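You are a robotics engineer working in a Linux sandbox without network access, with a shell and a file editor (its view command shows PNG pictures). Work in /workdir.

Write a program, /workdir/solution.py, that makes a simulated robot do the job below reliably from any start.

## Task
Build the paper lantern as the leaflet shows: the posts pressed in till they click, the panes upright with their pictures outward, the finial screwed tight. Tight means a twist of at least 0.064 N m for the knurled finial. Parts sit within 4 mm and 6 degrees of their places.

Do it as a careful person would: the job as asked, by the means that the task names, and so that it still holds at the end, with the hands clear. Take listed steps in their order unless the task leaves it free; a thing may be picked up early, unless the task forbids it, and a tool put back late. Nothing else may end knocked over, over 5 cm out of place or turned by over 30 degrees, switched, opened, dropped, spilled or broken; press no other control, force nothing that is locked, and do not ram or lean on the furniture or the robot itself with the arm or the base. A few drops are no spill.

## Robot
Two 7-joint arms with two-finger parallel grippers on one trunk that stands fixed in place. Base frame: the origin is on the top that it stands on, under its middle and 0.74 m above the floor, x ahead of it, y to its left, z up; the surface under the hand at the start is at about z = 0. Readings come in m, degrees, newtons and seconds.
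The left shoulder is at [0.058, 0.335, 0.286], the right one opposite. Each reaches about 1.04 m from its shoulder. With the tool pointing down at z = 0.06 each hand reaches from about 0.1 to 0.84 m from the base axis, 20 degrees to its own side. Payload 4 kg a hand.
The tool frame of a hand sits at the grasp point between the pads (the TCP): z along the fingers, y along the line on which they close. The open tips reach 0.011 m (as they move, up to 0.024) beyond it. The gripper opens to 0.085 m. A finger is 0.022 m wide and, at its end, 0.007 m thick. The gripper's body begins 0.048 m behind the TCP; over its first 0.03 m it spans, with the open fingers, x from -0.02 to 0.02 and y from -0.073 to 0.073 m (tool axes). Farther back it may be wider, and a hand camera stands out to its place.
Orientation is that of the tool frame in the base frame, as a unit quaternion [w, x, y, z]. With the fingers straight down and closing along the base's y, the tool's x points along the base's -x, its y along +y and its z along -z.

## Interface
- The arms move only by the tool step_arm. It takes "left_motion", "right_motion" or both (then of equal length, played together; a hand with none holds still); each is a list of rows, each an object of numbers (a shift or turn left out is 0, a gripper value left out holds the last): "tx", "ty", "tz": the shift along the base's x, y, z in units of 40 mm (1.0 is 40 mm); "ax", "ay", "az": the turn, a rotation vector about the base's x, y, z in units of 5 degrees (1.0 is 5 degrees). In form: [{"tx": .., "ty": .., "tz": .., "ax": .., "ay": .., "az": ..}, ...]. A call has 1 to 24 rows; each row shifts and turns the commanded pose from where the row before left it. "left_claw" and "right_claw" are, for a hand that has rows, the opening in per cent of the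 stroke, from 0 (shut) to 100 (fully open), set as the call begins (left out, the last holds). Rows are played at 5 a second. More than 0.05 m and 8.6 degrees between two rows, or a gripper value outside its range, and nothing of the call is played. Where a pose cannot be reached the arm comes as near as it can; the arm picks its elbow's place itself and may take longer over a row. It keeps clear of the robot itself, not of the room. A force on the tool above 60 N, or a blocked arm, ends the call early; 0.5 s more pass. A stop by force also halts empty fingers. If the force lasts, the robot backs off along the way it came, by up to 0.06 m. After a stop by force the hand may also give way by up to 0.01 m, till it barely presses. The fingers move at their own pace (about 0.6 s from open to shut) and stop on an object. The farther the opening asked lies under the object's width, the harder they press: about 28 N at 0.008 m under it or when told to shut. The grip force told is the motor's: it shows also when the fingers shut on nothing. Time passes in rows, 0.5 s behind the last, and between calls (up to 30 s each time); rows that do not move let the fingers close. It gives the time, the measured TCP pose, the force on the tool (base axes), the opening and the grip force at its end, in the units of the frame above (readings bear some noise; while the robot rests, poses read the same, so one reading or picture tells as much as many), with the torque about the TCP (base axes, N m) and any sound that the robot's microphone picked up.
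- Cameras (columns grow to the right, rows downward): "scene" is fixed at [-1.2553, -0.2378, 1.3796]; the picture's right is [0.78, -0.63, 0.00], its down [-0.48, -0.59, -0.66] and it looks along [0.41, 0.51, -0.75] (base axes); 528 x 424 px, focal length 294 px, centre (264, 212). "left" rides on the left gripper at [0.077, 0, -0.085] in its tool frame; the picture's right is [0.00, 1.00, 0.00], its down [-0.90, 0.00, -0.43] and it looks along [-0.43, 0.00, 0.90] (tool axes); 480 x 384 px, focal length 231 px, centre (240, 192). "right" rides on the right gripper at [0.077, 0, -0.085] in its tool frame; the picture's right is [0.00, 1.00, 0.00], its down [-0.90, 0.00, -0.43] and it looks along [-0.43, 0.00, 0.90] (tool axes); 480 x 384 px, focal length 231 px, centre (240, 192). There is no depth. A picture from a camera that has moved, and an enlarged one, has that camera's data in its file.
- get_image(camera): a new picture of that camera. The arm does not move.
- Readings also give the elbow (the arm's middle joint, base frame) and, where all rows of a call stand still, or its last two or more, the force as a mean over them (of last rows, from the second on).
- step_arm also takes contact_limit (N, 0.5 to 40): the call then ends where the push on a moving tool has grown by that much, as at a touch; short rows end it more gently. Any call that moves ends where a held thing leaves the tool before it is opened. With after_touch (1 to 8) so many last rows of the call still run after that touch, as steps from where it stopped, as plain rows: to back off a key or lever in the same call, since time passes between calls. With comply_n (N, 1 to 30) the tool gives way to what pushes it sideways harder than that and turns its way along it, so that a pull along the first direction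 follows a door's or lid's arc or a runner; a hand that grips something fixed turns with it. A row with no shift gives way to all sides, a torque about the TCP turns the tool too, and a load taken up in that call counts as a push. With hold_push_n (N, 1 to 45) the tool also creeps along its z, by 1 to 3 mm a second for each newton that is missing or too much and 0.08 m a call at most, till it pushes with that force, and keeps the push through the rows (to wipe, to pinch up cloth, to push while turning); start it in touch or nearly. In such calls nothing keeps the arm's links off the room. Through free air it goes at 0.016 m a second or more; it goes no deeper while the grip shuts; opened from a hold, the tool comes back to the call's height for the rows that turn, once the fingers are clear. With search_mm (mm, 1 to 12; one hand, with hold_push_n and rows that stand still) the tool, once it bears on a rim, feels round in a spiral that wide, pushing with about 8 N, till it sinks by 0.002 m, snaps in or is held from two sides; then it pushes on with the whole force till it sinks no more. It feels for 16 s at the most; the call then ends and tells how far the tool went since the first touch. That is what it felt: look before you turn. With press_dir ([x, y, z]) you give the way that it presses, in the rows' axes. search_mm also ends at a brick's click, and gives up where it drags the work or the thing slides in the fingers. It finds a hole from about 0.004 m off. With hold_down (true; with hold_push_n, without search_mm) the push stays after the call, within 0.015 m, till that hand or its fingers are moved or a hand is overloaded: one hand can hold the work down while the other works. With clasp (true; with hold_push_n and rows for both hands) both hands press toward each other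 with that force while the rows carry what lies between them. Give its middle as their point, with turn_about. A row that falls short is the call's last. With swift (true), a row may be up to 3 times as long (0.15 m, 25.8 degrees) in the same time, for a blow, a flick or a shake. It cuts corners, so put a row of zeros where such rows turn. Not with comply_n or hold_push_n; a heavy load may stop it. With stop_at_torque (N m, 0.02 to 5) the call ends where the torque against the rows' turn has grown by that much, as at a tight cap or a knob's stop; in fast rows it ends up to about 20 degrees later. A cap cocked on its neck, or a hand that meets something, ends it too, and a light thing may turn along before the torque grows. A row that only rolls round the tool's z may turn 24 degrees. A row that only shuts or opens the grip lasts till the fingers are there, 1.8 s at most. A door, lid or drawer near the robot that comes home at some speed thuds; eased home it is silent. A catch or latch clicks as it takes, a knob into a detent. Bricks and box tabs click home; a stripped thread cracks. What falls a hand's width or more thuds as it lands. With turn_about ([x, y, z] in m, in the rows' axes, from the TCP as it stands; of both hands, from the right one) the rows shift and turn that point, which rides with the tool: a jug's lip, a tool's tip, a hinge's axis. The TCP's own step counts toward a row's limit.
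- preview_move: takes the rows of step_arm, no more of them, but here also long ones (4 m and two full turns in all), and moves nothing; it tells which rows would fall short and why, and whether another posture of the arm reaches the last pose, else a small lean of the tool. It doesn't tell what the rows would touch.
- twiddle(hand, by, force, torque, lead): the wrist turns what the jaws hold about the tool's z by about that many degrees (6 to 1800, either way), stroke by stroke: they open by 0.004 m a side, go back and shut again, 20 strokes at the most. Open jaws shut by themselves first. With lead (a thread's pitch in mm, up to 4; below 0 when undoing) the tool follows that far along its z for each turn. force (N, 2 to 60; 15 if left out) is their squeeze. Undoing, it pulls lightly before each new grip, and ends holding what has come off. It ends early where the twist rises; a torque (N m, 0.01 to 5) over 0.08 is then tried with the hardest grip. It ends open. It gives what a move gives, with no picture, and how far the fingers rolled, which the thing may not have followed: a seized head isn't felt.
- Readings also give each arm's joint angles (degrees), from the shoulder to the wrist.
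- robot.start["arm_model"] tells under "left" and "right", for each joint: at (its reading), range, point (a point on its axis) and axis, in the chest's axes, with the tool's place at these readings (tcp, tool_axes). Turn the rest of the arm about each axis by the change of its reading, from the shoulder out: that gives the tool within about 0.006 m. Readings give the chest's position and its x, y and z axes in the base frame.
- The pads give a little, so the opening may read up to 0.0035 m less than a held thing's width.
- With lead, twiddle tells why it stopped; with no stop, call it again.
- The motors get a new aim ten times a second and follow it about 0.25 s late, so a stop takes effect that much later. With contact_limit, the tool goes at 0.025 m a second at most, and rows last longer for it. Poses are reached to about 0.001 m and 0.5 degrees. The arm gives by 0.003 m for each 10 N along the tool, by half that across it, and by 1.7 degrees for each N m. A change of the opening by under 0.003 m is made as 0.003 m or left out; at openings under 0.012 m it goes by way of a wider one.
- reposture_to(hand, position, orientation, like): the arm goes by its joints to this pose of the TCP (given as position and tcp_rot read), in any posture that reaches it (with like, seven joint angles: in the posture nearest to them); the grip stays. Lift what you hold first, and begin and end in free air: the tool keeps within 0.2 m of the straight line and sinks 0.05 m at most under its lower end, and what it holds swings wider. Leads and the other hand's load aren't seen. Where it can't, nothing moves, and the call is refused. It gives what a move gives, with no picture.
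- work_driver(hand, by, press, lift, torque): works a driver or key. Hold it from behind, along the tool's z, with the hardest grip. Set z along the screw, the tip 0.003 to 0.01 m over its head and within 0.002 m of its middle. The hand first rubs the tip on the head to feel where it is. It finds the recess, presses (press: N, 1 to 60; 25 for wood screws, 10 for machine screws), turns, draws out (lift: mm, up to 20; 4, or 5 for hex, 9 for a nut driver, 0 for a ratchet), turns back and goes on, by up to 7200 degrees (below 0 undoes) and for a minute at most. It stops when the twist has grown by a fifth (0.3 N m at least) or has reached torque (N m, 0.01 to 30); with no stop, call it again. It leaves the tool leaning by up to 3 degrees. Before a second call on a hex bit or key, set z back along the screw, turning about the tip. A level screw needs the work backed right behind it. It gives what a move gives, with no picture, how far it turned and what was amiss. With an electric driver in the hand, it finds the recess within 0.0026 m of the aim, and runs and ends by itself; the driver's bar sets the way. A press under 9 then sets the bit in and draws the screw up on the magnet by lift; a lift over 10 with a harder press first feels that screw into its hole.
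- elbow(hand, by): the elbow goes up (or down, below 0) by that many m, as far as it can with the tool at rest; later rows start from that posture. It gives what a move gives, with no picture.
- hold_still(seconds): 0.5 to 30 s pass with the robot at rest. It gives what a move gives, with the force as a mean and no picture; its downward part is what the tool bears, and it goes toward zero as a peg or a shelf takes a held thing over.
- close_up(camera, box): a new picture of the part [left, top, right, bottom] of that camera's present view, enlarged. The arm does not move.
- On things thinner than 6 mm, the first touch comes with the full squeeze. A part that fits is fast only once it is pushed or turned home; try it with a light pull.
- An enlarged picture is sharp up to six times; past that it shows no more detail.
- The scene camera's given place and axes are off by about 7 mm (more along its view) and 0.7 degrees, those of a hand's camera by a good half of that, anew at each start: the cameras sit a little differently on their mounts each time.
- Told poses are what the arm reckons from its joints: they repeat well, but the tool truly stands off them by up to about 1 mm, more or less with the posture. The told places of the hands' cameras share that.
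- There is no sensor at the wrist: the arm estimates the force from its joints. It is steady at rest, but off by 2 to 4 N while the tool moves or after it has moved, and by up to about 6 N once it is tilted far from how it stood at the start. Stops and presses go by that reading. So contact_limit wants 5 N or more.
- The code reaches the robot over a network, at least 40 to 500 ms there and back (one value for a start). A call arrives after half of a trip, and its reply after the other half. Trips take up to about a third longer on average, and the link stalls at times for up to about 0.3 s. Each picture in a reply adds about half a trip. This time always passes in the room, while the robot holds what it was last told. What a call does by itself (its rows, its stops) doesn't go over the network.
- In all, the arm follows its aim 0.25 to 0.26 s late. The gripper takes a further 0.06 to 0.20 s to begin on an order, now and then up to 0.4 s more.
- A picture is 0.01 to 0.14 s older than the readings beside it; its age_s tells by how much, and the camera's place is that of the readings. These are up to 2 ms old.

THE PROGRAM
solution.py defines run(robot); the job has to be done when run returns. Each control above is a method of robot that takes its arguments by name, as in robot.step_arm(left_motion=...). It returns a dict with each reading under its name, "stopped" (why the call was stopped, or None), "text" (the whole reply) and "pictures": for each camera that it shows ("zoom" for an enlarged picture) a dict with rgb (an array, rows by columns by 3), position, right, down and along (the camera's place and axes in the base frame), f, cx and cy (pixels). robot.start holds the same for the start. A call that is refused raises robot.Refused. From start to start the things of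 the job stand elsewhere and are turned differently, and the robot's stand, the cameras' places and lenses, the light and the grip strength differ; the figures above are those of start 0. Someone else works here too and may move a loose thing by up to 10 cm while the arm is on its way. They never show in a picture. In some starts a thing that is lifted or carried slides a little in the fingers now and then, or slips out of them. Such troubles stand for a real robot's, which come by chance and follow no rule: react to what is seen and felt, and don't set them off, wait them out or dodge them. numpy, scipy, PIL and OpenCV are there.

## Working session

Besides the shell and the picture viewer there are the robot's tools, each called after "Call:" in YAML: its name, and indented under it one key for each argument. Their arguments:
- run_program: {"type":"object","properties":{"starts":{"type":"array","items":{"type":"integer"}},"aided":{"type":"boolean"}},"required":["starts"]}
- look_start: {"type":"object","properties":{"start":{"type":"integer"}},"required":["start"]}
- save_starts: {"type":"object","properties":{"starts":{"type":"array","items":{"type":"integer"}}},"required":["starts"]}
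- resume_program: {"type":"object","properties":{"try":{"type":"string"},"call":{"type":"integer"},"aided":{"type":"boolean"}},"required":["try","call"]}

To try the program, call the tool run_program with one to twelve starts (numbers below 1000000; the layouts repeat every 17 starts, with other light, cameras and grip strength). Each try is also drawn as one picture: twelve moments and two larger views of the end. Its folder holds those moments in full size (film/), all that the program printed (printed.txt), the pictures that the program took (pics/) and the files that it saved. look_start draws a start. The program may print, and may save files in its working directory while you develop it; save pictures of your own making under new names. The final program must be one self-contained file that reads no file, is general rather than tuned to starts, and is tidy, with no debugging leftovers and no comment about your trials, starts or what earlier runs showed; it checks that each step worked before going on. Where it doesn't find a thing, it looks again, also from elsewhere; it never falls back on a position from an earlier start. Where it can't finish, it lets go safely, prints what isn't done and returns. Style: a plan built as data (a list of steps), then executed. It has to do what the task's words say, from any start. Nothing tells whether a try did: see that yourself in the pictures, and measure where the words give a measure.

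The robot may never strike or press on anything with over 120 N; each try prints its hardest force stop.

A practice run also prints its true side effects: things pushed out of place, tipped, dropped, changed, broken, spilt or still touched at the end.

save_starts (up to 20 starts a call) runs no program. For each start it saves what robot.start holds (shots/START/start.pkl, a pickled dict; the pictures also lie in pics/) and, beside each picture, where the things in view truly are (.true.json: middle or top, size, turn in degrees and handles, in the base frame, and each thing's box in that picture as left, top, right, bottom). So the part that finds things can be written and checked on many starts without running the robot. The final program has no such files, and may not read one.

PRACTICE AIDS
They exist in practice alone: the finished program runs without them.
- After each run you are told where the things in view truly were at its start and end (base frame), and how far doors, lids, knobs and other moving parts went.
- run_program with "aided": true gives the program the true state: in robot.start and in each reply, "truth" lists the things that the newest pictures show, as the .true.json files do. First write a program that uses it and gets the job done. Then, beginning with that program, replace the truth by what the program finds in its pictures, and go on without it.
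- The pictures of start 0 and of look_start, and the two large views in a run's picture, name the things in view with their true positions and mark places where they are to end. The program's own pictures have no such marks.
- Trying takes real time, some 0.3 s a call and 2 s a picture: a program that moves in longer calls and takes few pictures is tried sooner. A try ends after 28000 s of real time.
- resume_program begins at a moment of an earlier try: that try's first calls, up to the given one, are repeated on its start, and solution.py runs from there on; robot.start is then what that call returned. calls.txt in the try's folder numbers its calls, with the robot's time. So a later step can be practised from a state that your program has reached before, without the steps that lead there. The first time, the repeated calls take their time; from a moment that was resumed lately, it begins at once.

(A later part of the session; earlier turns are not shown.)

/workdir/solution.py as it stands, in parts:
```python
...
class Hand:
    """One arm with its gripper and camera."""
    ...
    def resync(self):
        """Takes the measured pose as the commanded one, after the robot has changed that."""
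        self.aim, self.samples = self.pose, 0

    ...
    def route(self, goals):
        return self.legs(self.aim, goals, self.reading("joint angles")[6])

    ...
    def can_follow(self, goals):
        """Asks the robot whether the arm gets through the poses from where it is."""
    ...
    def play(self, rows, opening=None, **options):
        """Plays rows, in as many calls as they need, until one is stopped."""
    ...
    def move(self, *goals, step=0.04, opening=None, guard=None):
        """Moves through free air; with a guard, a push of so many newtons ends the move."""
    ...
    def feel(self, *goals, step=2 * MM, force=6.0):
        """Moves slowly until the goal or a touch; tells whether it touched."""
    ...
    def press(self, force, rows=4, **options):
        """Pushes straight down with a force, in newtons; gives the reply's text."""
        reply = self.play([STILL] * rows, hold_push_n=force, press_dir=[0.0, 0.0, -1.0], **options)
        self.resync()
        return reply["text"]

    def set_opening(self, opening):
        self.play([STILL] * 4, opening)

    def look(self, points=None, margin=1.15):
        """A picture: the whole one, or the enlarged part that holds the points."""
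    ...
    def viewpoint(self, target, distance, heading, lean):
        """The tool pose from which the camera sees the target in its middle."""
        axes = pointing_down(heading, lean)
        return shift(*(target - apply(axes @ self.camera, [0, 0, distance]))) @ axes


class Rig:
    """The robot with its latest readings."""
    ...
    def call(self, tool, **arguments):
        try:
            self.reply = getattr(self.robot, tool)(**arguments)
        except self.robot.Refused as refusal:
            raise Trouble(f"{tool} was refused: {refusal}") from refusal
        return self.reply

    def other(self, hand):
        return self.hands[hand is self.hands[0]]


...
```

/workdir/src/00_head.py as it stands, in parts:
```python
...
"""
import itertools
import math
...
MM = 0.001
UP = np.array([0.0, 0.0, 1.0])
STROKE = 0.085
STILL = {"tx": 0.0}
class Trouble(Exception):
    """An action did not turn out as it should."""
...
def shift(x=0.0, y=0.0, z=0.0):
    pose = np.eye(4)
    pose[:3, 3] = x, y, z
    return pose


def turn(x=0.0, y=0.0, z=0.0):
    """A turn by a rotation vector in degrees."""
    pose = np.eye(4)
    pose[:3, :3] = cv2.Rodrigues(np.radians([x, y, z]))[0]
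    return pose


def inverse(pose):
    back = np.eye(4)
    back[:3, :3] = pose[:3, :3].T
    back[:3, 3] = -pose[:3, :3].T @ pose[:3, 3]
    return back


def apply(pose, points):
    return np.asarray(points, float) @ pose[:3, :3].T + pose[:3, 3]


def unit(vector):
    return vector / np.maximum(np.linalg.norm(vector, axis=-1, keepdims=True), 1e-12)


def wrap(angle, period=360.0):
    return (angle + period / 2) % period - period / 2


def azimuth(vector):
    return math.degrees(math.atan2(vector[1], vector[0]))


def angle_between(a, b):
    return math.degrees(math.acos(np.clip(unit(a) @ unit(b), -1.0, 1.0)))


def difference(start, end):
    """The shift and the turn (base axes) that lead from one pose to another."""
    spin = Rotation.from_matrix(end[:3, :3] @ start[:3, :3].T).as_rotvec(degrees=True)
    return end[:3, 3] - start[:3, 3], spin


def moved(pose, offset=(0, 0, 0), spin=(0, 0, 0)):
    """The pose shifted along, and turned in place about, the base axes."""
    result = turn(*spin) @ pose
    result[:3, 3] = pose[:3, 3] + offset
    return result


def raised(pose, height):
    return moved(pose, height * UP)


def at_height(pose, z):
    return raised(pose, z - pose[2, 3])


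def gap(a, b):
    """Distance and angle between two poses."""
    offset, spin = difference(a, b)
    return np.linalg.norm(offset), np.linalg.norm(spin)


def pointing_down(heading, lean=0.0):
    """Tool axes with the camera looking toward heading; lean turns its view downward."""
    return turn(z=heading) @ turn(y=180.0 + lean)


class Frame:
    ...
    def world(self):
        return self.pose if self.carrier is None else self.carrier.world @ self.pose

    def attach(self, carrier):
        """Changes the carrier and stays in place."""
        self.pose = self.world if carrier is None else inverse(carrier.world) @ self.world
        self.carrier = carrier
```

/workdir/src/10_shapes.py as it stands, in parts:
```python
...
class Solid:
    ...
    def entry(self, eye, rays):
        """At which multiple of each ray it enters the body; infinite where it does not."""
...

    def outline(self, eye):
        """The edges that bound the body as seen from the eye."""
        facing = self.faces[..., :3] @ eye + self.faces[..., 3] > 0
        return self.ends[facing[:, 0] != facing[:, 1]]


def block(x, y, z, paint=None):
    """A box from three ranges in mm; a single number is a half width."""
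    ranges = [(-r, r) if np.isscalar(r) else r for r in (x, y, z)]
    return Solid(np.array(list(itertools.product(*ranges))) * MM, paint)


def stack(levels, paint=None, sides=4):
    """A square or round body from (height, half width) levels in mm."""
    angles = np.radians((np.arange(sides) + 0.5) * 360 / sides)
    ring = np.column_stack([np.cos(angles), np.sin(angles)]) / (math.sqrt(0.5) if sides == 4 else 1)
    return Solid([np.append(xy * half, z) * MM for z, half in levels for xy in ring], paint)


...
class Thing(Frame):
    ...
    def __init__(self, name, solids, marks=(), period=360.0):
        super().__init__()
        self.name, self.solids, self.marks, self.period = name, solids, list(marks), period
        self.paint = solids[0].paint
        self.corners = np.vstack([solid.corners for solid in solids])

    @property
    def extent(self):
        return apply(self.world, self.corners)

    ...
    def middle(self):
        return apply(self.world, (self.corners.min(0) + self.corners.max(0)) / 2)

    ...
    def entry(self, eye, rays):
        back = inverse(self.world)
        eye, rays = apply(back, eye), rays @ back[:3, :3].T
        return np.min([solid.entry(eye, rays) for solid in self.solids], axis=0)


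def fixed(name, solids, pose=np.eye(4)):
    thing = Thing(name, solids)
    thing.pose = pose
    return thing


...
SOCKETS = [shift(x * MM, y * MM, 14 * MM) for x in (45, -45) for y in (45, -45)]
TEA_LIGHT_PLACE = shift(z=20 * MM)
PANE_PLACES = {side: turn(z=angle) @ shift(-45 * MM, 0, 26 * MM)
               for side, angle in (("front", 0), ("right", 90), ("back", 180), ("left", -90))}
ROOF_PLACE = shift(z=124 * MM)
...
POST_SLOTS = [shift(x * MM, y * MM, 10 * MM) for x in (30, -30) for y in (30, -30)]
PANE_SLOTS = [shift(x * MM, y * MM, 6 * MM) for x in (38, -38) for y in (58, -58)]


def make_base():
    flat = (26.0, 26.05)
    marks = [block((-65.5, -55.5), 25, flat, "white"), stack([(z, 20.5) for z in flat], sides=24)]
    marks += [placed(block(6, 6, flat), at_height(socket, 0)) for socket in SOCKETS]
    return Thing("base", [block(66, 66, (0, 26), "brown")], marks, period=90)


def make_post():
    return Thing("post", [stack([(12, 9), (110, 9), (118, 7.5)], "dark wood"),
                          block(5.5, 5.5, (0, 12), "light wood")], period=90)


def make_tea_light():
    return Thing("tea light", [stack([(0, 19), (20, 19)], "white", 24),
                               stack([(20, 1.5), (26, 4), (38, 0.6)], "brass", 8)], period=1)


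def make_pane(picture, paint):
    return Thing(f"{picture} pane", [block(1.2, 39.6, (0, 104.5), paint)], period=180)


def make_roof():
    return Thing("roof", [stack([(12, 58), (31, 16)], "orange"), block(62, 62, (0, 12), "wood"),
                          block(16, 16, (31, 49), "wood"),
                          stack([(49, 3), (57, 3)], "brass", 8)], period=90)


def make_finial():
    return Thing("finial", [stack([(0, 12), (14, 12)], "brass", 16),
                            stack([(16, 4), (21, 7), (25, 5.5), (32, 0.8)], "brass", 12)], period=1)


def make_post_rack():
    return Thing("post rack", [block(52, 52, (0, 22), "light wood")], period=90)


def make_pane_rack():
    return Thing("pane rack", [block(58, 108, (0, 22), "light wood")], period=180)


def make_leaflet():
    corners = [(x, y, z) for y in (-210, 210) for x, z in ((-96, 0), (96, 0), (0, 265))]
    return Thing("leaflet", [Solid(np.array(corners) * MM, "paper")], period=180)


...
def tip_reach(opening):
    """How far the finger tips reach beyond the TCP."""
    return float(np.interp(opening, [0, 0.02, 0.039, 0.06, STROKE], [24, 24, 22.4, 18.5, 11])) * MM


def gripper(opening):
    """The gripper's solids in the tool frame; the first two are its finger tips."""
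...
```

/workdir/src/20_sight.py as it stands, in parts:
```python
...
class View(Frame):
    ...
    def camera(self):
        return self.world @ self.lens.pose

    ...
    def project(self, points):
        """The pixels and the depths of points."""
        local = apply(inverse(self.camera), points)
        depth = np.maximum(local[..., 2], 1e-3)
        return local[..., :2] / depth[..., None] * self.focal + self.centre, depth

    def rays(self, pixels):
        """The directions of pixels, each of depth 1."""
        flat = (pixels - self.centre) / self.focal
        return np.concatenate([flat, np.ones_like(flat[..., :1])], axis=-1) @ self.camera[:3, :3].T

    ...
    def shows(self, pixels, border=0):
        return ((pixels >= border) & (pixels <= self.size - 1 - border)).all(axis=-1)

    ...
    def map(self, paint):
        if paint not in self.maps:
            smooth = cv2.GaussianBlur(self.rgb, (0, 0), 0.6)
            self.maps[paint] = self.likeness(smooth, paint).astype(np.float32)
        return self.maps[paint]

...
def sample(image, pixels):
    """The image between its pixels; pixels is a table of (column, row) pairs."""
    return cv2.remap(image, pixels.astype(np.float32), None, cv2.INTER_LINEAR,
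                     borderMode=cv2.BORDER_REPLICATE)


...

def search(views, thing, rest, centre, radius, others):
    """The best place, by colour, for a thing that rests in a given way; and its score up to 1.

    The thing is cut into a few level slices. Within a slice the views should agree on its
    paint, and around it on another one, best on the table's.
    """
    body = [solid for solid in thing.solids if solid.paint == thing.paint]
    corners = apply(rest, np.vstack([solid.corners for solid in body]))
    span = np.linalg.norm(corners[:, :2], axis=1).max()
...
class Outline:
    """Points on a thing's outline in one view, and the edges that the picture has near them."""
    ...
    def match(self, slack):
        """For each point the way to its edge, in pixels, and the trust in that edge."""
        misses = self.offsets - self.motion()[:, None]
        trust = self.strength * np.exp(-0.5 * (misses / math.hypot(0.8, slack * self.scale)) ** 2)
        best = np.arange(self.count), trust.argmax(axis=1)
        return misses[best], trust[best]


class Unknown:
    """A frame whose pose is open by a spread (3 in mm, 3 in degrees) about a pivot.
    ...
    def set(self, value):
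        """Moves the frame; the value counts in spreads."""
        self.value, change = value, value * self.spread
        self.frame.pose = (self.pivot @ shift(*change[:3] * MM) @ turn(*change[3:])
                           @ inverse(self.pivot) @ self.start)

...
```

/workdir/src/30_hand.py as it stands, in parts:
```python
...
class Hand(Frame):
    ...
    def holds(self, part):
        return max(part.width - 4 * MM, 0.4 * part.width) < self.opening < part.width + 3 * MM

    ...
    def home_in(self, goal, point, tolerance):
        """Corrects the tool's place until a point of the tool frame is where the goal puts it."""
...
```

```bash
cd /workdir && python3 - <<'E'
s=open('src/10_shapes.py').read()
s=s.replace('''    def outline(self, eye):''','''    def dots(self, spacing):
        """Points along all its edges."""
        counts = np.ceil(np.linalg.norm(self.ends[:, 1] - self.ends[:, 0], axis=1) / spacing).astype(int)
        return np.vstack([self.corners] + [np.linspace(*ends, n + 1)[1:-1] for ends, n in zip(self.ends, counts)])

    def outline(self, eye):''')
s=s.replace('''        self.corners = np.vstack([solid.corners for solid in solids])
''','''        self.corners = np.vstack([solid.corners for solid in solids])
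        self.centre = (self.corners.min(0) + self.corners.max(0)) / 2
        self.radius = np.linalg.norm(self.corners - self.centre, axis=1).max()
        self.rests = [np.eye(4)]
''')
s=s.replace("return apply(self.world, (self.corners.min(0) + self.corners.max(0)) / 2)","return apply(self.world, self.centre)")
s=s.replace('''def fixed(name''','''class Part(Thing):
    """A thing to be fitted, with the way to hold it (in mm).

    The pads meet it where it is width wide, at a height, and reach one of the depths beyond.
    """

    def __init__(self, name, solids, period, width, height, depths, headings):
        super().__init__(name, solids, period=period)
        self.width, self.height, self.depths = width * MM, height * MM, np.array(depths) * MM
        self.headings = headings
        self.rests.append(shift(z=self.corners[:, 0].max()) @ turn(y=90) @ shift(z=-self.centre[2]))

    def grasps(self):
        """Tool poses in the part's frame, each with a price for a shallow hold."""
        for heading, lean in itertools.product(self.headings, range(-90, 91, 15)):
            for rank, depth in enumerate(self.depths):
                yield (shift(z=self.height) @ pointing_down(heading, lean)
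                       @ shift(z=depth - tip_reach(self.width))), 0.4 * rank


def fixed(name''')
a=s.index('def make_post():'); b=s.index('def make_post_rack')
s=s[:a]+'''def make_post():
    solids = [stack([(12, 9), (110, 9), (118, 7.5)], "dark wood"), block(5.5, 5.5, (0, 12), "light wood")]
    return Part("post", solids, 90, 18, 98, (14, 5, -2), SQUARE)


def make_tea_light():
    solids = [stack([(0, 19), (20, 19)], "white", 24), stack([(20, 1.5), (26, 4), (38, 0.6)], "brass", 8)]
    return Part("tea light", solids, 1, 38, 14, (5.5,), ROUND)


def make_pane(picture, paint):
    return Part(f"{picture} pane", [block(1.2, 39.6, (0, 104.5), paint)], 180, 2.4, 90, (14,), (90, -90))


def make_roof():
    solids = [stack([(12, 58), (31, 16)], "orange"), block(62, 62, (0, 12), "wood"),
              block(16, 16, (31, 49), "wood"), stack([(49, 3), (57, 3)], "brass", 8)]
    return Part("roof", solids, 90, 32, 41, (7.5, 4), SQUARE)


def make_finial():
    solids = [stack([(0, 12), (14, 12)], "brass", 16),
              stack([(16, 4), (21, 7), (25, 5.5), (32, 0.8)], "brass", 12)]
    return Part("finial", solids, 1, 24, 8, (5.5, 2.5, 0), ROUND)


'''+s[b:]
s=s.replace('''

def make_base():''','''SQUARE, ROUND = range(0, 360, 90), range(0, 360, 30)


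def make_base():''',1).replace('for y in (58, -58)]\nSQUARE','for y in (58, -58)]\nSQUARE')
s=s.rstrip()+'''


@functools.cache
def gripper_dots(millimetres):
    """Points all over the hand at an opening, and the room that each of them wants."""
    solids = gripper(millimetres * MM) + [stack([(-170, 47), (-350, 47)], sides=10)]
    tips = np.vstack([solid.dots(5 * MM) for solid in solids[:2]])
    rest = np.vstack([solid.dots(11 * MM) for solid in solids[2:]])
    return np.vstack([tips, rest]), np.repeat([1.2 * MM, 5 * MM], [len(tips), len(rest)])


def room(points, obstacles):
    """How far each point is from the table and from the nearest obstacle."""
    gaps = points[:, 2].copy()
    for thing in obstacles:
        near = np.linalg.norm(points - thing.middle, axis=1) < thing.radius + 0.06
        if near.any():
            gaps[near] = np.minimum(gaps[near], thing.distance(points[near]))
    return gaps


def clearance(pose, opening, obstacles):
    """The room to spare around the whole hand, and around all but its finger tips."""
    points, wanted = gripper_dots(round(opening / MM))
    spare = room(apply(pose, points), obstacles) - wanted
    return spare.min(), spare[wanted > 2 * MM].min()


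'''
open('src/10_shapes.py','w').write(s)
s=open('src/00_head.py').read()
s=s.replace("import itertools","import functools\nimport itertools")
open('src/00_head.py','w').write(s)
s=open('src/20_sight.py').read()
s=s.replace('''def search(''','''def coverage(view, points, paint, others):
    """The share of the visible points that show a paint, and the share that is visible."""
    pixels, depth = view.project(points)
    visible = view.shows(pixels)
    for thing in view.robot_parts + list(others):
        visible &= thing.entry(view.eye, view.rays(pixels)) > depth - 1 * MM
    like = sample(view.map(paint), pixels[None])[0]
    return (like * visible).sum() / max(visible.sum(), 1), visible.mean()


def search(''')
open('src/20_sight.py','w').write(s)
E
cat > src/40_scene.py <<'E'
# ---------------------------------------------------------------- the workplace

WORK_CENTRE, WORK_RADIUS = np.array([0.3, 0.0, 0.0]), 0.58
PANE_PAINTS = {"house": "yellow", "moon": "blue", "tree": "green", "star": "red"}
GOOD_FIT = 0.45
VIEW_SPREAD = (0.4, 0.4, 0.4, 0.04, 0.04, 0.04)


class Workplace:
    """What is known of the things on the table, and the ways to look at and get about them."""

    def __init__(self, robot):
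        self.rig = Rig(robot)
        self.base, self.leaflet = make_base(), make_leaflet()
        self.post_rack, self.pane_rack = make_post_rack(), make_pane_rack()
        self.posts = [make_post() for _ in SOCKETS]
        self.panes = {picture: make_pane(picture, paint) for picture, paint in PANE_PAINTS.items()}
        self.tea_light, self.roof, self.finial = make_tea_light(), make_roof(), make_finial()
        self.parts = [*self.posts, self.tea_light, *self.panes.values(), self.roof, self.finial]

    def known(self, *but):
        """The things whose places are known, but for some and what they carry."""
        things = [self.base, self.leaflet, self.post_rack, self.pane_rack, *self.parts]
        return [t for t in things if t.pose is not None and t not in but and t.carrier not in but]

    def load(self, carrier):
        return [part for part in self.parts if part.pose is not None and part.carrier is carrier]

    # ------------------------------------------------------------ getting about

    def obstacles(self, hand):
        return self.known(hand) + self.rig.stand + self.rig.other(hand).body()

    def passable(self, hand, start, goals, opening):
        """Whether hand and load keep well off all things on the way through the goals."""
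        things = self.known(hand)
        robot = self.rig.stand + self.rig.other(hand).body()
        poses = hand.route([start] + goals)[len(hand.route([start])) - 1:]
        for a, b in zip(poses, poses[1:]):
            offset, spin = difference(a, b)
            count = math.ceil(max(np.linalg.norm(offset) / 0.03, np.linalg.norm(spin) / 15, 1))
            for share in np.linspace(0, 1, count + 1):
                pose = moved(a, share * offset, share * spin)
                if clearance(pose, opening, things)[0] < 0.02 or clearance(pose, opening, robot)[0] < 0:
                    return False
                if hand.held:
                    dots = apply(pose @ hand.held.pose, hand.held.solids[0].dots(0.012))
                    if room(dots, things).min() < 0.02 or room(dots, robot).min() < 0.005:
                        return False
        return True

    def travel(self, hand, goal, opening=None):
        """Goes up, across and down to a goal, as low and as straight as is safe."""
        start = hand.aim
        middle = (start[:3, 3] + goal[:3, 3]) / 2
        outward = unit((middle - hand.shoulder) * [1, 1, 0] + [0.03, 0, 0])
        halfway = hand.route([goal])
        halfway = halfway[(len(halfway) - 1) // 2]
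        widest = max(hand.opening, opening or 0.0)
        lowest = max(start[2, 3], goal[2, 3])
        for bulge, extra in itertools.product((0.0, 0.1, 0.2), (0.0, 0.04, 0.08, 0.13, 0.19, 0.26)):
            z = lowest + extra
            via = [moved(halfway, middle - halfway[:3, 3] + bulge * outward)] if bulge else []
            first, *across = [at_height(pose, z) for pose in [start, *via, goal]]
            way = ([first] if z > start[2, 3] + MM else []) + across + ([goal] if z > goal[2, 3] + MM else [])
            if z < 0.62 and self.passable(hand, first, across, widest) and hand.can_follow(way):
                if way[0] is first and opening is not None and opening != hand.opening:
                    hand.move(way.pop(0))
                return hand.move(*way, opening=opening)
        raise Trouble(f"there is no free way for the {hand.name} hand")

    def perch(self, hand, sideways, forward=0.3, lean=2.0):
        """A pose high over the table, with the camera looking toward the other arm."""
        return shift(forward, hand.side * sideways, 0.42) @ pointing_down(-90 * hand.side, lean)

    def park(self, hand):
        lantern = 0.0 if self.base.pose is None else hand.side * self.base.pose[1, 3]
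        goal = self.perch(hand, max(0.52, lantern + 0.47))
        if gap(hand.pose, goal)[0] > 0.02:
            self.travel(hand, goal)

    # ------------------------------------------------------------ looking

    def vantages(self, hand, points, distances, leans, ignored=()):
        """Poses from which a free hand sees the points, as (worth, heading, pose)."""
        target = (points.min(0) + points.max(0)) / 2
        obstacles = self.obstacles(hand)
        found = []
        for heading, distance, lean in itertools.product(range(0, 360, 20), distances, leans):
            pose = hand.viewpoint(target, distance, heading, lean)
            strain = hand.strain(pose)
            if strain < 0.85 and clearance(pose, STROKE, obstacles)[0] > 0.025:
                eye = apply(pose, hand.camera[:3, 3])
                entries = [thing.entry(eye, points - eye) for thing in obstacles if thing not in ignored]
                found.append((np.mean(np.min(entries, axis=0) > 0.98) - 0.3 * strain, heading, pose))
        return found

    def tour(self, hand, things, distances, leans):
        """Views of some things from well spread headings, one for each distance."""
        points = np.vstack([thing.extent for thing in things])
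        self.park(self.rig.other(hand))
        views, headings = [], []
        for distance in distances:
            def worth(vantage):
                apart = min([abs(wrap(vantage[1] - h)) for h in headings] + [100])
                return vantage[0] + apart / 100 - gap(hand.pose, vantage[2])[1] / 700

            vantages = self.vantages(hand, points, (distance,), leans, things)
            for _, heading, pose in sorted(vantages, key=worth, reverse=True)[:4]:
                try:
                    self.travel(hand, pose, STROKE)
                except Trouble:
                    continue
                views.append(hand.look(points, 1.2 + 0.03 / np.ptp(points, axis=0).max()))
                headings.append(heading)
                break
        return views

    def nearest_hand(self, point):
        """The free hand that works most easily over a point."""
        def unease(hand):
            return abs(np.linalg.norm((point - hand.shoulder)[:2]) - 0.36)
        return min((hand for hand in self.rig.hands if not hand.held), key=unease)

    def survey(self, forward=0.3):
        """Wide views of the whole work area from the free hands."""
        views = []
        for hand in sorted(self.rig.hands, key=lambda hand: -hand.side * hand.pose[1, 3]):
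            self.park(hand)
        for hand in (hand for hand in self.rig.hands if not hand.held):
            hand.set_opening(STROKE) if hand.opening < 0.08 else None
            outer = hand.look()
            self.travel(hand, self.perch(hand, 0.12, forward, 12.0))
            views += [hand.look(), outer]
            self.park(hand)
        return views

    def spot(self, thing, views, centre, radius, rests, ruled_out=()):
        """Puts a thing where its colours are best seen; tells whether they are seen at all."""
        others = self.known(thing) + list(ruled_out)
        pose, score = max((search(views, thing, rest, centre, radius, others) for rest in rests),
                          key=lambda found: found[1])
        if score > 0.08:
            thing.pose, thing.carrier = pose, None
        return score > 0.08

    def refine(self, thing, views, spread, reach):
        """Fits a thing to the views; tells whether its outline is really there."""
        unknowns = [Unknown(thing, spread, shift(*apply(thing.pose, thing.centre)))]
        unknowns += [Unknown(view, VIEW_SPREAD) for view in views[1:]]
        return fit(views, [thing], unknowns, self.known(thing) + self.load(thing), reach)[thing] > GOOD_FIT

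    def inspect(self, thing):
        """Looks closely at a thing from two sides; gives the views if it is there."""
        distance = 0.19 + 1.2 * thing.radius
        views = self.tour(self.nearest_hand(thing.middle), [thing, *self.load(thing)], (distance,) * 2, (-12, 5))
        yaw = min(15.0, 0.3 / thing.radius)
        return views if views and self.refine(thing, views, (5, 5, 0.3, 0, 0, yaw), 14 * MM) else []

    def sightings(self, last):
        """Views to search in, with the range: first around the last known place, then all over."""
        if last is not None:
            area = fixed("area", [block(130, 130, (0, 40))], shift(*last[:2]))
            yield self.tour(self.nearest_hand(last), [area], (0.4, 0.4), (0, 12)), last, 0.2
        for forward in (0.3, 0.2, 0.42):
            yield self.survey(forward), WORK_CENTRE, WORK_RADIUS

    def locate(self, thing):
        """Finds a thing that is not where it was thought to be; gives close views of it."""
        last = None if thing.pose is None else thing.middle
        for views, centre, radius in self.sightings(last):
            ruled_out = []
            while len(ruled_out) < 2 and views and self.spot(thing, views, centre, radius, thing.rests, ruled_out):
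                close = self.inspect(thing)
                if close:
                    return close
                ruled_out.append(fixed("mistake", thing.solids, thing.pose))
        raise Trouble(f"the {thing.name} is nowhere to be seen")

    def find_front(self, views):
        """Turns the idea of the base so that its white mark lies on the one in the views."""
        mark = self.base.marks[0].dots(4 * MM) * [1, 0.8, 1]
        mark[:, 0] = 0.5 * (mark[:, 0] + mark[:, 0].mean())
        poses = [self.base.pose @ turn(z=angle) for angle in SQUARE]
        whiteness = [np.mean([coverage(view, apply(pose, mark), "white", ())[0] for view in views]) for pose in poses]
        if max(whiteness) < 0.3:
            raise Trouble("the base's white mark is not to be seen")
        self.base.pose = poses[int(np.argmax(whiteness))]

    def take_stock(self):
        """Finds all things roughly, in wide views."""
        views = self.survey()
        self.spot(self.base, views, WORK_CENTRE, WORK_RADIUS, self.base.rests)
        around = WORK_CENTRE if self.base.pose is None else self.base.middle
        if self.spot(self.leaflet, views, around, 0.42, self.leaflet.rests):
            fit(views, [self.leaflet], [Unknown(self.leaflet, (25, 25, 0, 0, 0, 6))], (), 0.06, 5 * MM)
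        for thing in (self.roof, self.pane_rack, self.post_rack, self.tea_light, self.finial):
            rests = thing.rests if thing is self.finial else thing.rests[:1]
            self.spot(thing, views, WORK_CENTRE, WORK_RADIUS, rests)
            for parts, rack, slots in self.racks():
                for part, slot in zip(parts, slots) if thing is rack and rack.pose is not None else ():
                    part.pose, part.carrier = slot, rack

    def racks(self):
        return [(self.posts, self.post_rack, POST_SLOTS), (list(self.panes.values()), self.pane_rack, PANE_SLOTS)]

    def calibrate(self, name):
        """Learns how a hand's camera sits on its mount, from views of the base all round."""
        hand, base = next(hand for hand in self.rig.hands if hand.name == name), self.base
        if base.pose is None:
            self.locate(base)
        views = self.tour(hand, [base], (0.24, 0.34, 0.24, 0.3), (0, 12))
        others = self.known(base)
        if len(views) >= 3:
            fit(views[:1], [base], [Unknown(base, (6, 6, 3, 0, 0, 4))], others, 16 * MM)
            base.pose = at_height(base.pose, 0.0)
            self.find_front(views)
            unknowns = [Unknown(base, (6, 6, 0, 0, 0, 1), roam=0), Unknown(hand.lens, (3, 3, 3, 0.4, 0.4, 0.4), roam=0)]
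            unknowns += [Unknown(view, VIEW_SPREAD, roam=10) for view in views]
            if fit(views, [base], unknowns, others, 14 * MM, 1.2 * MM)[base] > 0.85:
                return
        hand.lens.pose = np.eye(4)
        self.locate(base)
        raise Trouble("the views of the base do not agree")

    def read_rack(self, parts, rack, slots):
        """Finds which of the parts stands in which slot of their rack, and which way round."""
        views = (rack.pose is not None and self.inspect(rack)) or self.locate(rack)
        waiting = [part for part in parts if part.carrier is not self.base and not isinstance(part.carrier, Hand)]
        dummies = [fixed("slot", parts[0].solids, rack.pose @ slot) for slot in slots]
        face = np.array([(0, y, z) for y in np.linspace(-0.7, 0.7, 9) for z in np.linspace(0.35, 0.9, 9)])
        face = face * parts[0].corners.max(0)

        def shown(dummy, paint):
            shares = []
            for view in views:
                others = [d for d in dummies if d is not dummy]
                share, visible = coverage(view, apply(dummy.pose, face), paint, others)
                frontal = unit(view.eye - dummy.middle) @ dummy.pose[:3, 0]
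                shares.append((share, visible * (abs(frontal) + 0.05), np.sign(frontal)))
            return np.transpose(shares)

        free = list(dummies)
        for part in waiting:
            seen = [np.average(share, weights=weight + 1e-6) for share, weight, _ in (shown(d, part.paint) for d in free)]
            if max(seen) > 0.2:
                dummy = free.pop(int(np.argmax(seen)))
                white, weight, side = shown(dummy, "paper")
                flipped = part.period == 180 and ((white - 0.1) * weight * side).sum() > 0
                part.pose, part.carrier = inverse(rack.pose) @ dummy.pose @ turn(z=180 * flipped), rack
            elif part.carrier is rack:
                part.pose = part.carrier = None
        standing = self.load(rack)
        spread = (1, 1.5, 0.3, 0.3, 2.5, 1) if parts[0].period == 180 else (0.7, 0.7, 0.3, 0.7, 0.7, 2)
        fit(views, standing, [Unknown(part, spread) for part in standing], self.known(), 8 * MM)


E
cat > src/50_job.py <<'E'
# ---------------------------------------------------------------- the job

HOVER = 0.07
SEAT_TOLERANCE = (3 * MM, 4.5)
TIGHT = 0.1


class Job(Workplace):
    """Takes the parts and fits them to the lantern."""

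    # ------------------------------------------------------------ taking a part

    def open_width(self, part):
        return part.width + 0.022

    def unease(self, hand, pose):
        """The price of a tool pose for the arm; infinite where it cannot be reached."""
        strain = max(hand.strain(pose), hand.strain(raised(pose, 0.1)))
        tilt = angle_between(pose[:3, 2], -UP)
        return math.inf if strain > 0.92 or tilt > 92 else strain + tilt / 90 + (tilt / 60) ** 2

    def crowding(self, poses, openings, obstacles):
        """The price of tool poses for their nearness to obstacles; infinite where they touch."""
        least = math.inf
        for pose, opening in itertools.product(poses, openings):
            anywhere, body = clearance(pose, opening, obstacles)
            if anywhere < 0:
                return math.inf
            least = min(least, body)
        return max(0.0, 1.0 - least / 0.015)

    def choose_grasp(self, part, places, hands):
        """The easiest hand, grasp and place for taking a part where it is and putting it there."""
        source = part.world
        there = [t for t in self.known() if t is not part and t not in self.load(part)] + self.rig.stand
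        lying = abs(source[2, 2]) < 0.7
        plans = []
        for hand, (grasp, price) in itertools.product(hands, part.grasps()):
            taking = self.unease(hand, source @ grasp)
            if taking < math.inf and (not lying or abs((source @ grasp)[2, 1]) < 0.3):
                plans += [(price + taking + self.unease(hand, place @ grasp) + gap(source, place)[1] / 900,
                           hand, grasp, place) for place in places]
        best, near_source = (math.inf,), {}
        for price, hand, grasp, place in sorted(plans, key=lambda plan: plan[0]):
            if price >= best[0]:
                break
            if id(grasp) not in near_source:
                pose = source @ grasp
                poses = [pose, pose @ shift(z=-0.03), pose @ shift(z=-HOVER), raised(pose, 0.04), raised(pose, 0.1)]
                near_source[id(grasp)] = self.crowding(poses, (part.width + 5 * MM, self.open_width(part)), there + [part])
            price += near_source[id(grasp)]
            if price < best[0]:
                poses = [raised(place @ grasp, height) for height in (0, 0.03, 0.07, 0.12)]
                price += self.crowding(poses, (part.width + 5 * MM, part.width + 0.014),
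                                       there + [fixed(part.name, part.solids, place)])
                best = min(best, (price, hand, grasp, place), key=lambda plan: plan[0])
        return best[1:]

    def refind(self, part):
        """Looks for a part again, in its rack first if it belongs to one."""
        for parts, rack, slots in self.racks():
            if part in parts and (part.pose is None or part.carrier is rack):
                self.read_rack(parts, rack, slots)
                if part.pose is not None:
                    return
        self.locate(part)

    def looseness(self, part):
        """How far a resting part may be from where it is thought to be."""
        if part.carrier is self.pane_rack:
            return 2, 2, 0.3, 0.3, 1.5, 1.5
        if part.carrier is self.post_rack:
            return 1.5, 1.5, 0.3, 0.5, 0.5, 2.5
        yaw = 0 if part.period == 1 and part.world[2, 2] > 0.9 else min(12.0, 0.25 / part.radius)
        return 4, 4, 0.3, 0, 0, yaw

    def approach(self, part, places):
        """Brings the open fingers around a part; gives the hand, the grasp and the place."""
        if part.pose is None:
            self.refind(part)
        for _ in range(4):
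            plan = self.choose_grasp(part, places(), self.rig.hands)
            if not plan:
                raise Trouble(f"no hand can take the {part.name} where it is")
            hand, grasp, place = plan
            expected = part.world
            self.park(self.rig.other(hand))
            self.travel(hand, expected @ grasp @ shift(z=-HOVER), self.open_width(part))
            view = hand.look(part.extent, 1.15 + 0.015 / part.radius)
            if not self.refine(part, [view], self.looseness(part), 10 * MM):
                self.refind(part)
            elif gap(expected, part.world)[0] < 8 * MM:
                break
        else:
            raise Trouble(f"the {part.name} does not stay in sight")
        goal = part.world @ grasp
        hand.move(goal @ shift(z=-0.045), step=0.02)
        if hand.feel(goal, step=5 * MM, force=8.0):
            hand.move(hand.aim @ shift(z=-HOVER), step=0.02)
            raise Trouble(f"the fingers met something at the {part.name}")
        hand.home_in(goal, [0, 0, 0.01], 0.8 * MM)
        return hand, grasp, place

    def take(self, part, places):
        """Picks a part up; gives the place, of those that are alike, that suits the grasp."""
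        hand, grasp, place = self.approach(part, lambda: [self.base.world @ place for place in places])
        hand.set_opening(0.0)
        if not hand.holds(part):
            hand.set_opening(self.open_width(part))
            hand.move(hand.aim @ shift(z=-HOVER), step=0.02)
            raise Trouble(f"the fingers missed the {part.name}")
        lift = part.world[:3, 2] if part.world[2, 2] > 0.9 else UP
        part.pose, part.carrier, hand.held = inverse(grasp), hand, part
        hand.move(moved(hand.aim, 0.03 * lift), step=0.01)
        return inverse(self.base.world) @ place

    # ------------------------------------------------------------ lining it up

    def anchor(self):
        """The frame that the next part is fitted to, and the things that show where it is."""
        if self.roof.carrier is self.base:
            return self.roof, [self.roof]
        return self.base, [self.base] + [post for post in self.posts if post.carrier is self.base]

    def find_lantern(self):
        """Finds the lantern after it has been moved."""
        before = self.base.pose
        self.locate(self.base)
        self.base.pose = min((self.base.pose @ turn(z=angle) for angle in SQUARE), key=lambda pose: gap(before, pose)[1])

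    def watch(self, hand, points):
        """The other hand's view of some points, from the side of this hand's camera."""
        observer = self.rig.other(hand)
        sideways = azimuth(hand.pose[:3, 1])

        def worth(vantage):
            seen, heading, pose = vantage
            return (seen + 0.6 * abs(math.cos(math.radians(heading - sideways)))
                    + 0.3 * (gap(observer.pose, pose)[0] < 0.02))

        vantages = self.vantages(observer, points, (0.38, 0.46), (-30, -15), [hand.held])
        for _, _, pose in sorted(vantages, key=worth, reverse=True)[:5]:
            try:
                if gap(observer.pose, pose)[0] > 0.02:
                    self.travel(observer, pose, STROKE)
                return [observer.look(points, 1.2)]
            except Trouble:
                continue
        return []

    def surroundings(self, part, place):
        """The points that a picture of a part over its place should hold."""
        seat = apply(self.base.world @ place, part.corners)
        level = max(seat[:, 2].min(), min(seat[:, 2].max(), part.extent[:, 2].min() - 0.015))
        rim = apply(self.base.world @ place, block(*(np.abs(part.corners[:, :2]).max(0) / MM + 22), 1).corners)
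        return np.vstack([part.extent, rim * [1, 1, 0] + level * UP])

    def measure(self, hand, views):
        """Fits the held part and the lantern to the views, of which the first is the hand's own."""
        part, (anchor, marks) = hand.held, self.anchor()
        unknowns = [Unknown(self.base, (2, 2, 0.5, 0.1, 0.1, 0.7), shift(*anchor.middle))]
        unknowns += [Unknown(view, (1, 1, 1, 0.1, 0.1, 0.1), roam=2) for view in views[1:]]
        unknowns += [Unknown(part, (3, 0.5, 3, 0.4, 3, 0.5), np.eye(4), roam=1.3)]
        support = fit(views, [part, *marks], unknowns, self.known(), 12 * MM)
        return support[part], max(support[mark] for mark in marks)

    def line_up(self, hand, place, entry):
        """Brings the held part over its place, which it enters at a height, and measures both."""
        part = hand.held

        def above(height):
            return raised(self.base.world @ place, height) @ inverse(part.pose)

        top = max(thing.extent[:, 2].max() for thing in [self.base, *self.load(self.base)])
        high = max(top + 0.025 - place[2, 3], entry + 0.025)
        for _ in range(3):
            self.travel(hand, above(high))
            anchor, marks = self.anchor()
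            view = hand.look(np.vstack([anchor.extent, part.extent]))
            unknown = Unknown(self.base, (3, 3, 0, 0, 0, 1.5))
            if max(fit([view], marks, [unknown], self.known(), 10 * MM).values()) > GOOD_FIT:
                break
            unknown.set(np.zeros(6))
            self.find_lantern()
        for _ in range(3):
            goal = above(entry + 0.015)
            if hand.feel(goal, step=5 * MM, force=8.0):
                raise Trouble(f"the {part.name} met something on its way down")
            hand.play([STILL])
            points = self.surroundings(part, place)
            views = [hand.look(points)] + self.watch(hand, points)
            if min(self.measure(hand, views)) < GOOD_FIT:
                raise Trouble(f"the {part.name} and its place are not seen clearly")
            distance, angle = gap(hand.pose, above(entry + 0.015))
            if distance < 5 * MM and angle < 3:
                return

    def steer(self, hand, goal, tolerance):
        """Moves the held part's foot exactly to a pose."""
        hand.resync()
        tool = goal @ inverse(hand.held.pose)
        hand.move(tool, step=5 * MM)
        hand.home_in(tool, hand.held.pose[:3, 3], tolerance)

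    def lower(self, hand, *goals, step=3 * MM, force=6.0):
        """Leads the held part through poses until it touches something."""
        return hand.feel(*(goal @ inverse(hand.held.pose) for goal in goals), step=step, force=force)

    def height_over(self, part, seat):
        return part.world[2, 3] - seat[2, 3]

    # ------------------------------------------------------------ seating it

    def seat_post(self, hand, seat):
        part, clicks = hand.held, self.rig.clicks
        self.steer(hand, raised(seat, 14.5 * MM), 0.5 * MM)
        self.lower(hand, raised(seat, -1 * MM))
        if self.height_over(part, seat) > 8 * MM:
            hand.press(8)
        if self.height_over(part, seat) > 8 * MM:
            hand.press(12, search_mm=3)
        if self.height_over(part, seat) > 7 * MM:
            raise Trouble("the post does not find its socket")
        if self.rig.clicks == clicks:
            hand.press(20, rows=8)
        if self.rig.clicks == clicks:
            self.push_home(hand, seat)
        if self.rig.clicks == clicks:
            raise Trouble("the post has not clicked")

    def push_home(self, hand, seat):
        """Presses on a post's top with the shut fingers, for more force than a grip can pass on."""
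        part, clicks = hand.held, self.rig.clicks
        self.let_go(hand, seat)
        top = apply(seat, [0, 0, part.corners[:, 2].max()])
        goal = shift(*top) @ pointing_down(azimuth(hand.pose[:3, 1]) - 90) @ shift(z=-tip_reach(0.0))
        hand.move(raised(goal, 0.015), step=0.02, opening=0.0)
        hand.feel(raised(goal, -2 * MM))
        for force in (30, 38, 45):
            if self.rig.clicks == clicks:
                hand.press(force, rows=8)
        hand.move(raised(goal, 0.04), step=0.02)

    def seat_plainly(self, hand, seat, entry):
        """Sets a part down into or onto its seat."""
        part = hand.held
        self.steer(hand, raised(seat, entry + 3 * MM), 0.6 * MM)
        self.lower(hand, raised(seat, -2 * MM), step=2 * MM, force=5.0)
        if self.height_over(part, seat) > 0.5 * entry:
            hand.press(6)
        if self.height_over(part, seat) > 0.6 * entry:
            raise Trouble(f"the {part.name} rests on the rim of its seat")

    def seat_pane(self, hand, seat):
        """Dips one corner of the pane into its groove, leans it in there, and lowers the rest."""
        part = hand.held
        corner = shift(y=part.corners[:, 1].max())

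        def slanted(sideways, height):
            return seat @ shift(y=sideways * MM, z=height * MM) @ corner @ turn(x=-4) @ inverse(corner)

        self.steer(hand, slanted(-1.2, 110), 0.5 * MM)
        way = [slanted(-1.2, 101.5), slanted(1.0, 101.5), slanted(0.8, 95), raised(seat, 85 * MM)]
        if not self.lower(hand, *way, step=2 * MM, force=7.0):
            self.lower(hand, raised(seat, -2 * MM), step=5 * MM, force=8.0)
        if 2 * MM < self.height_over(part, seat) < 90 * MM:
            hand.press(6, rows=10)
        if self.height_over(part, seat) > 3 * MM:
            raise Trouble(f"the {part.name} sticks in the grooves")

    def let_go(self, hand, seat):
        """Leaves the held part on the lantern and draws the fingers clear of it."""
        part, hand.held = hand.held, None
        part.pose, part.carrier = inverse(self.base.world) @ seat, self.base
        hand.set_opening(part.width + 0.014)
        hand.resync()
        lowest = apply(hand.pose, gripper_dots(round(hand.opening / MM))[0])[:, 2].min()
        hand.move(raised(hand.aim, max(part.extent[:, 2].max() + 0.03 - lowest, 0.05)), step=0.015)

    def confirm(self, hand, part, place):
        """Checks by eye that a part sits in its place."""
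        points = np.vstack([part.extent, self.surroundings(part, place)])
        views = [hand.look(points, 1.25), self.rig.other(hand).look(points, 1.25)]
        marks = [self.base] + [post for post in self.posts if post.carrier is self.base and post is not part]
        yaw = 0 if part.period == 1 else 2
        unknowns = [Unknown(self.base, (1.5, 1.5, 0.5, 0.1, 0.1, 0.7)), Unknown(views[1], (1, 1, 1, 0.1, 0.1, 0.1)),
                    Unknown(part, (1.5, 1.5, 2, 1.5, 1.5, yaw))]
        support = fit(views, [part, *marks], unknowns, self.known(), 8 * MM)
        distance, angle = gap(part.pose, place)
        if support[part] < GOOD_FIT or distance > SEAT_TOLERANCE[0] or angle > SEAT_TOLERANCE[1]:
            part.attach(None)
            raise Trouble(f"the {part.name} does not sit in its place")
        if part in self.posts:
            part.pose = place

    def install(self, part, place, entry, seat):
        """Takes a part, lines it up, seats it in its own way, lets go and checks it."""
        turns = (0,) if part.period == 180 else part.headings
        places = [place @ turn(z=angle) for angle in turns]
        if isinstance(part.carrier, Hand):
            hand = part.carrier
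            place = min(places, key=lambda p: self.unease(hand, self.base.world @ p @ inverse(part.pose))
                        + gap(self.base.world @ p, part.world)[1] / 200)
        else:
            place = self.take(part, places)
            hand = part.carrier
        self.line_up(hand, place, entry)
        seat(hand, self.base.world @ place)
        if hand.held:
            self.let_go(hand, self.base.world @ place)
        self.confirm(hand, part, place)

    # ------------------------------------------------------------ the steps

    def read_posts(self):
        self.read_rack(*self.racks()[0])

    def read_panes(self):
        self.read_rack(*self.racks()[1])

    def fit_post(self, index):
        self.install(self.posts[index], SOCKETS[index], 12 * MM, self.seat_post)

    def fit_tea_light(self):
        self.install(self.tea_light, TEA_LIGHT_PLACE, 6 * MM, functools.partial(self.seat_plainly, entry=6 * MM))

    def fit_pane(self, picture, side):
        self.install(self.panes[picture], PANE_PLACES[side], 107 * MM, self.seat_pane)

    def fit_roof(self):
        self.install(self.roof, ROOF_PLACE, 8 * MM, functools.partial(self.seat_plainly, entry=8 * MM))

    def fit_finial(self):
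        self.install(self.finial, self.roof.pose @ shift(z=54 * MM), 3 * MM,
                     functools.partial(self.seat_plainly, entry=3 * MM))

    def tighten_finial(self):
        hand, _, _ = self.approach(self.finial, lambda: [self.finial.world])
        for _ in range(8):
            reply = self.rig.call("twiddle", hand=hand.name, by=720, lead=1.0, force=15, torque=TIGHT)
            if reply["stopped"]:
                break
        hand.resync()
        hand.move(raised(hand.aim, 0.06), step=0.015)

    def stand_clear(self):
        for hand in self.rig.hands:
            self.park(hand)

    def recover(self):
        """After trouble: forgets a part that has slipped out, and lifts the hands into free air."""
        for hand in self.rig.hands:
            hand.resync()
            if hand.held and not hand.holds(hand.held):
                hand.held.attach(None)
                hand.held = None
            lowest = (hand.held.extent if hand.held else hand.pose[None, :3, 3] - 0.025 * UP)[:, 2].min()
            if lowest < 0.16:
                hand.move(raised(hand.aim, 0.16 - lowest), step=0.015)


PLAN = [
    ("finding the parts", Job.take_stock),
    ("calibrating the left camera", Job.calibrate, "left"),
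    ("calibrating the right camera", Job.calibrate, "right"),
    ("finding the posts", Job.read_posts),
    *((f"pressing in post {index + 1}", Job.fit_post, index) for index in range(4)),
    ("setting in the tea light", Job.fit_tea_light),
    ("finding the panes", Job.read_panes),
    ("sliding in the house pane", Job.fit_pane, "house", "back"),
    ("sliding in the moon pane", Job.fit_pane, "moon", "left"),
    ("sliding in the tree pane", Job.fit_pane, "tree", "right"),
    ("sliding in the star pane", Job.fit_pane, "star", "front"),
    ("putting on the roof", Job.fit_roof),
    ("putting on the finial", Job.fit_finial),
    ("screwing the finial tight", Job.tighten_finial),
    ("standing clear", Job.stand_clear),
]
ATTEMPTS = 3


def carry_out(job, name, action, *arguments):
    """Tries a step until it works; tells whether it did."""
    for attempt in range(ATTEMPTS):
        try:
            if attempt:
                job.recover()
            action(job, *arguments)
            return True
        except Trouble as trouble:
            print(f"{name}: {trouble}")
    return False


def run(robot):
    job = Job(robot)
    for index, step in enumerate(PLAN):
        if not carry_out(job, *step):
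            print("Not done:", "; ".join(name for name, *_ in PLAN[index:]))
            return
    print("The lantern is built.")
E
cat > devtail.py <<'E'


# ================= development logging (not part of the final program)
import pickle as _pk, os as _os, time as _time, traceback as _tb
_LOG=open('log.txt','w'); _J=[None]; _N=[0]; _TR={}
def _p(*a): print(*a,file=_LOG,flush=True)
def _ps(T): return '(%.1f %.1f %.1f|y%.1f t%.1f)'%(*(T[:3,3]*1000),azimuth(T[:3,0]),angle_between(T[:3,2],UP))
def _t(): return 't%.0f'%_J[0].rig.reply['time'] if _J[0] else ''
class _Proxy:
    def __init__(s,r): s._r=r; s.start=r.start; s.Refused=r.Refused; s.n=0
    def __getattr__(s,k):
        f=getattr(s._r,k)
        def g(**a):
            s.n+=1
            r=f(**a)
            for t in r.get('truth') or []: _TR.setdefault(t['name'],{})[s.n]=_TR.get(t['name'],{}).get(s.n,[])+[t]
            if k=='preview_move':
                if 'fall short' in r['text']: _p('      #%d preview:'%s.n,r['text'].replace('\n',' ')[:230])
            elif k not in('get_image','close_up'):
                h='left' if 'left_motion' in a or a.get('hand')=='left' else 'right'
                extra=' | '.join(l for l in r['text'].split('\n') if not l.startswith(('left','right','chest','truth','time')))
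                opt={k_:(round(v,1) if isinstance(v,float) else v) for k_,v in a.items() if 'motion' not in k_ and k_!='press_dir'}
                _p('      #%d t%.1f %s %s n%d %s P%s F%s w%.1f J7 %.0f %s'%(s.n,r['time'],k[:4],h[0],len(a.get(h+'_motion',[])),opt or '',np.round(np.array(r[h+'_position'])*1000,1).tolist(),r[h+'_wrist_force'],r[h+'_grip_width']*1000,r[h+'_joint angles'][6],extra[:260]))
            return r
        return g
def _draw(view,things,others):
    im=view.rgb[...,::-1].astype(np.uint8).copy()
    for t in things:
        o=Outline(view,t,[u for u in dict.fromkeys([*things,*others]) if u is not t],3*MM)
        if o.count:
            for p,w in zip(o.pixels,o.match(.4*MM)[1]):
                x,y=np.rint(p).astype(int); im[y:y+2,x:x+2]=(0,255,0) if w>.2 else (255,0,255)
    return cv2.rotate(im,cv2.ROTATE_180)
def _plain(f): return None if f is None else f.world
_fit=fit
def fit(views,things,unknowns,others=(),reach=6*MM,slack=.8*MM):
    _N[0]+=1; t0=_time.process_time()
    _os.makedirs('fits',exist_ok=True)
    sup=_fit(views,things,unknowns,others,reach,slack)
    _p('   fit%03d %s'%(_N[0],_t()),' '.join('%s %.2f %s'%(t.name,sup[t],_ps(t.world) if i==0 else '') for i,t in enumerate(things)),'|',' '.join('%s%s'%(getattr(u.frame,'name',type(u.frame).__name__)[:5],(u.value*u.spread).round(1).tolist()) for u in unknowns if u.spread.max()>.45).replace(', ',',').replace('-0.0','0').replace('0.0','0'),'cpu%.1f'%(_time.process_time()-t0))
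    try: cv2.imwrite('fits/%03d.jpg'%_N[0],np.hstack([_draw(v,things,others) for v in views[:4]]),[1,92])
    except Exception as e: _p('draw failed',e)
    return sup
_search=search
def search(views,thing,rest,centre,radius,others):
    r=_search(views,thing,rest,centre,radius,others); _p('   search',thing.name,_ps(r[0]),'%.2f'%r[1]); return r
_carry=carry_out
def carry_out(job,name,action,*a):
    _J[0]=job; _p('STEP',name,_t(),'call',job.rig.robot.n)
    st={}
    for i,t in enumerate([job.base,job.leaflet,job.post_rack,job.pane_rack,*job.parts]):
        st[i]=(t.pose,None if t.carrier is None else t.carrier.name)
    _pk.dump(dict(things=st,hands=[(h.lens.pose,h.table_tint,h.mount) for h in job.rig.hands],start={k:v for k,v in job.rig.robot.start.items() if k=='arm_model'},call=job.rig.robot.n),open('state_%02d.pkl'%[s[0] for s in _PLAN].index(name),'wb'))
    return _carry(job,name,action,*a)
_PLAN=list(PLAN)
_cg=Job.choose_grasp
def _choose(self,part,places,hands):
    t0=_time.process_time(); r=_cg(self,part,places,hands)
    if r: _p('   grasp',part.name,r[0].name,'pick',_ps(part.world@r[1]),'strain %.2f'%r[0].strain(part.world@r[1]),'place',_ps(r[2]@r[1]),'strain %.2f'%r[0].strain(r[2]@r[1]),'cpu%.1f'%(_time.process_time()-t0))
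    else: _p('   grasp',part.name,'NONE')
    return r
Job.choose_grasp=_choose
_hi=Hand.home_in
def _home(self,goal,point,tol):
    m0=apply(goal,point)-apply(self.pose,point); _hi(self,goal,point,tol)
    _p('   home_in',(m0*1000).round(1),'->',((apply(goal,point)-apply(self.pose,point))*1000).round(1),'ang %.2f'%gap(goal,self.pose)[1])
Hand.home_in=_home
_ti=Trouble.__init__
def _tinit(self,*a): Exception.__init__(self,*a); _p('   TROUBLE',_t(),*a)
Trouble.__init__=_tinit
_run=run
def run(robot):
    try: _run(_Proxy(robot))
    finally:
        _p('END',_t()); _pk.dump(_TR,open('truth.pkl','wb'))
E
cat > build.sh <<'E'
#!/bin/bash
# build.sh [final]
cd /workdir
if [ "$1" = final ]; then cat src/*.py > solution.py; else cat src/*.py devtail.py $@ > solution.py; fi
python3 -c "import ast;ast.parse(open('solution.py').read())" && (python3 -m pyflakes solution.py 2>/dev/null | head); wc -l solution.py
E
chmod +x build.sh; ./build.sh; python3 -c "import solution"
```

```text
1667 solution.py
```

Call:
run_program:
  starts: [2]
  aided: true

```text
start 2: the program ran to its end; ended at 126 s after 100 calls; force stops 0; side effects: none; picture: runs/013_start2/film.png
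truly, at the start (base frame, m): battery tea light middle [0.421, -0.313, 0.019], turned 31.0 degrees; star pane middle [0.301, 0.34, 0.058], turned -75.0 degrees; tree pane middle [0.26, 0.208, 0.058], turned -75.0 degrees; moon pane middle [0.23, 0.32, 0.058], turned -75.0 degrees; house pane middle [0.337, 0.229, 0.058], turned -75.0 degrees; lantern roof middle [0.405, -0.2, 0.029], turned -90.0 degrees; grooved post middle [0.196, -0.26, 0.069], turned -67.0 degrees; grooved post middle [0.251, -0.236, 0.069], turned -67.0 degrees; grooved post middle [0.22, -0.315, 0.069], turned -67.0 degrees; grooved post middle [0.275, -0.291, 0.069], turned -67.0 degrees; knurled finial middle [0.43, 0.017, 0.012], turned 55.0 degrees; leaflet middle [0.604, -0.02, 0.133], turned -90.0 degrees; post rack middle [0.236, -0.275, 0.011], turned -67.0 degrees; lantern base middle [0.3, 0.0, 0.013], turned -90.0 degrees; folded pink t-shirt middle [0.539, 0.335, 0.031], turned 91.0 degrees; folded pink t-shirt middle [0.54, 0.344, 0.01], turned 89.0 degrees
truly, at the end (base frame, m): battery tea light middle [0.421, -0.313, 0.019], turned 31.0 degrees; star pane middle [0.301, 0.34, 0.058], turned -75.0 degrees; tree pane middle [0.26, 0.208, 0.058], turned -75.0 degrees; moon pane middle [0.23, 0.32, 0.058], turned -75.0 degrees; house pane middle [0.337, 0.229, 0.058], turned -75.0 degrees; lantern roof middle [0.405, -0.2, 0.029], turned -90.0 degrees; grooved post middle [0.196, -0.26, 0.069], turned -67.0 degrees; grooved post middle [0.251, -0.236, 0.069], turned -67.0 degrees; grooved post middle [0.22, -0.315, 0.069], turned -67.0 degrees; grooved post middle [0.275, -0.291, 0.069], turned -67.0 degrees; knurled finial middle [0.43, 0.017, 0.012], turned 55.0 degrees
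pressing in post 1: there is no free way for the left hand
pressing in post 1: there is no free way for the left hand
pressing in post 1: there is no free way for the left hand
Not done: pressing in post 1; pressing in post 2; pressing in post 3; pressing in post 4; setting in the tea light; finding the panes; sliding in the house pane; sliding in the moon pane; sliding in the tree pane; sliding in the star pane; putting on the roof; putting on the finial; screwing the finial tight; standing clear
```

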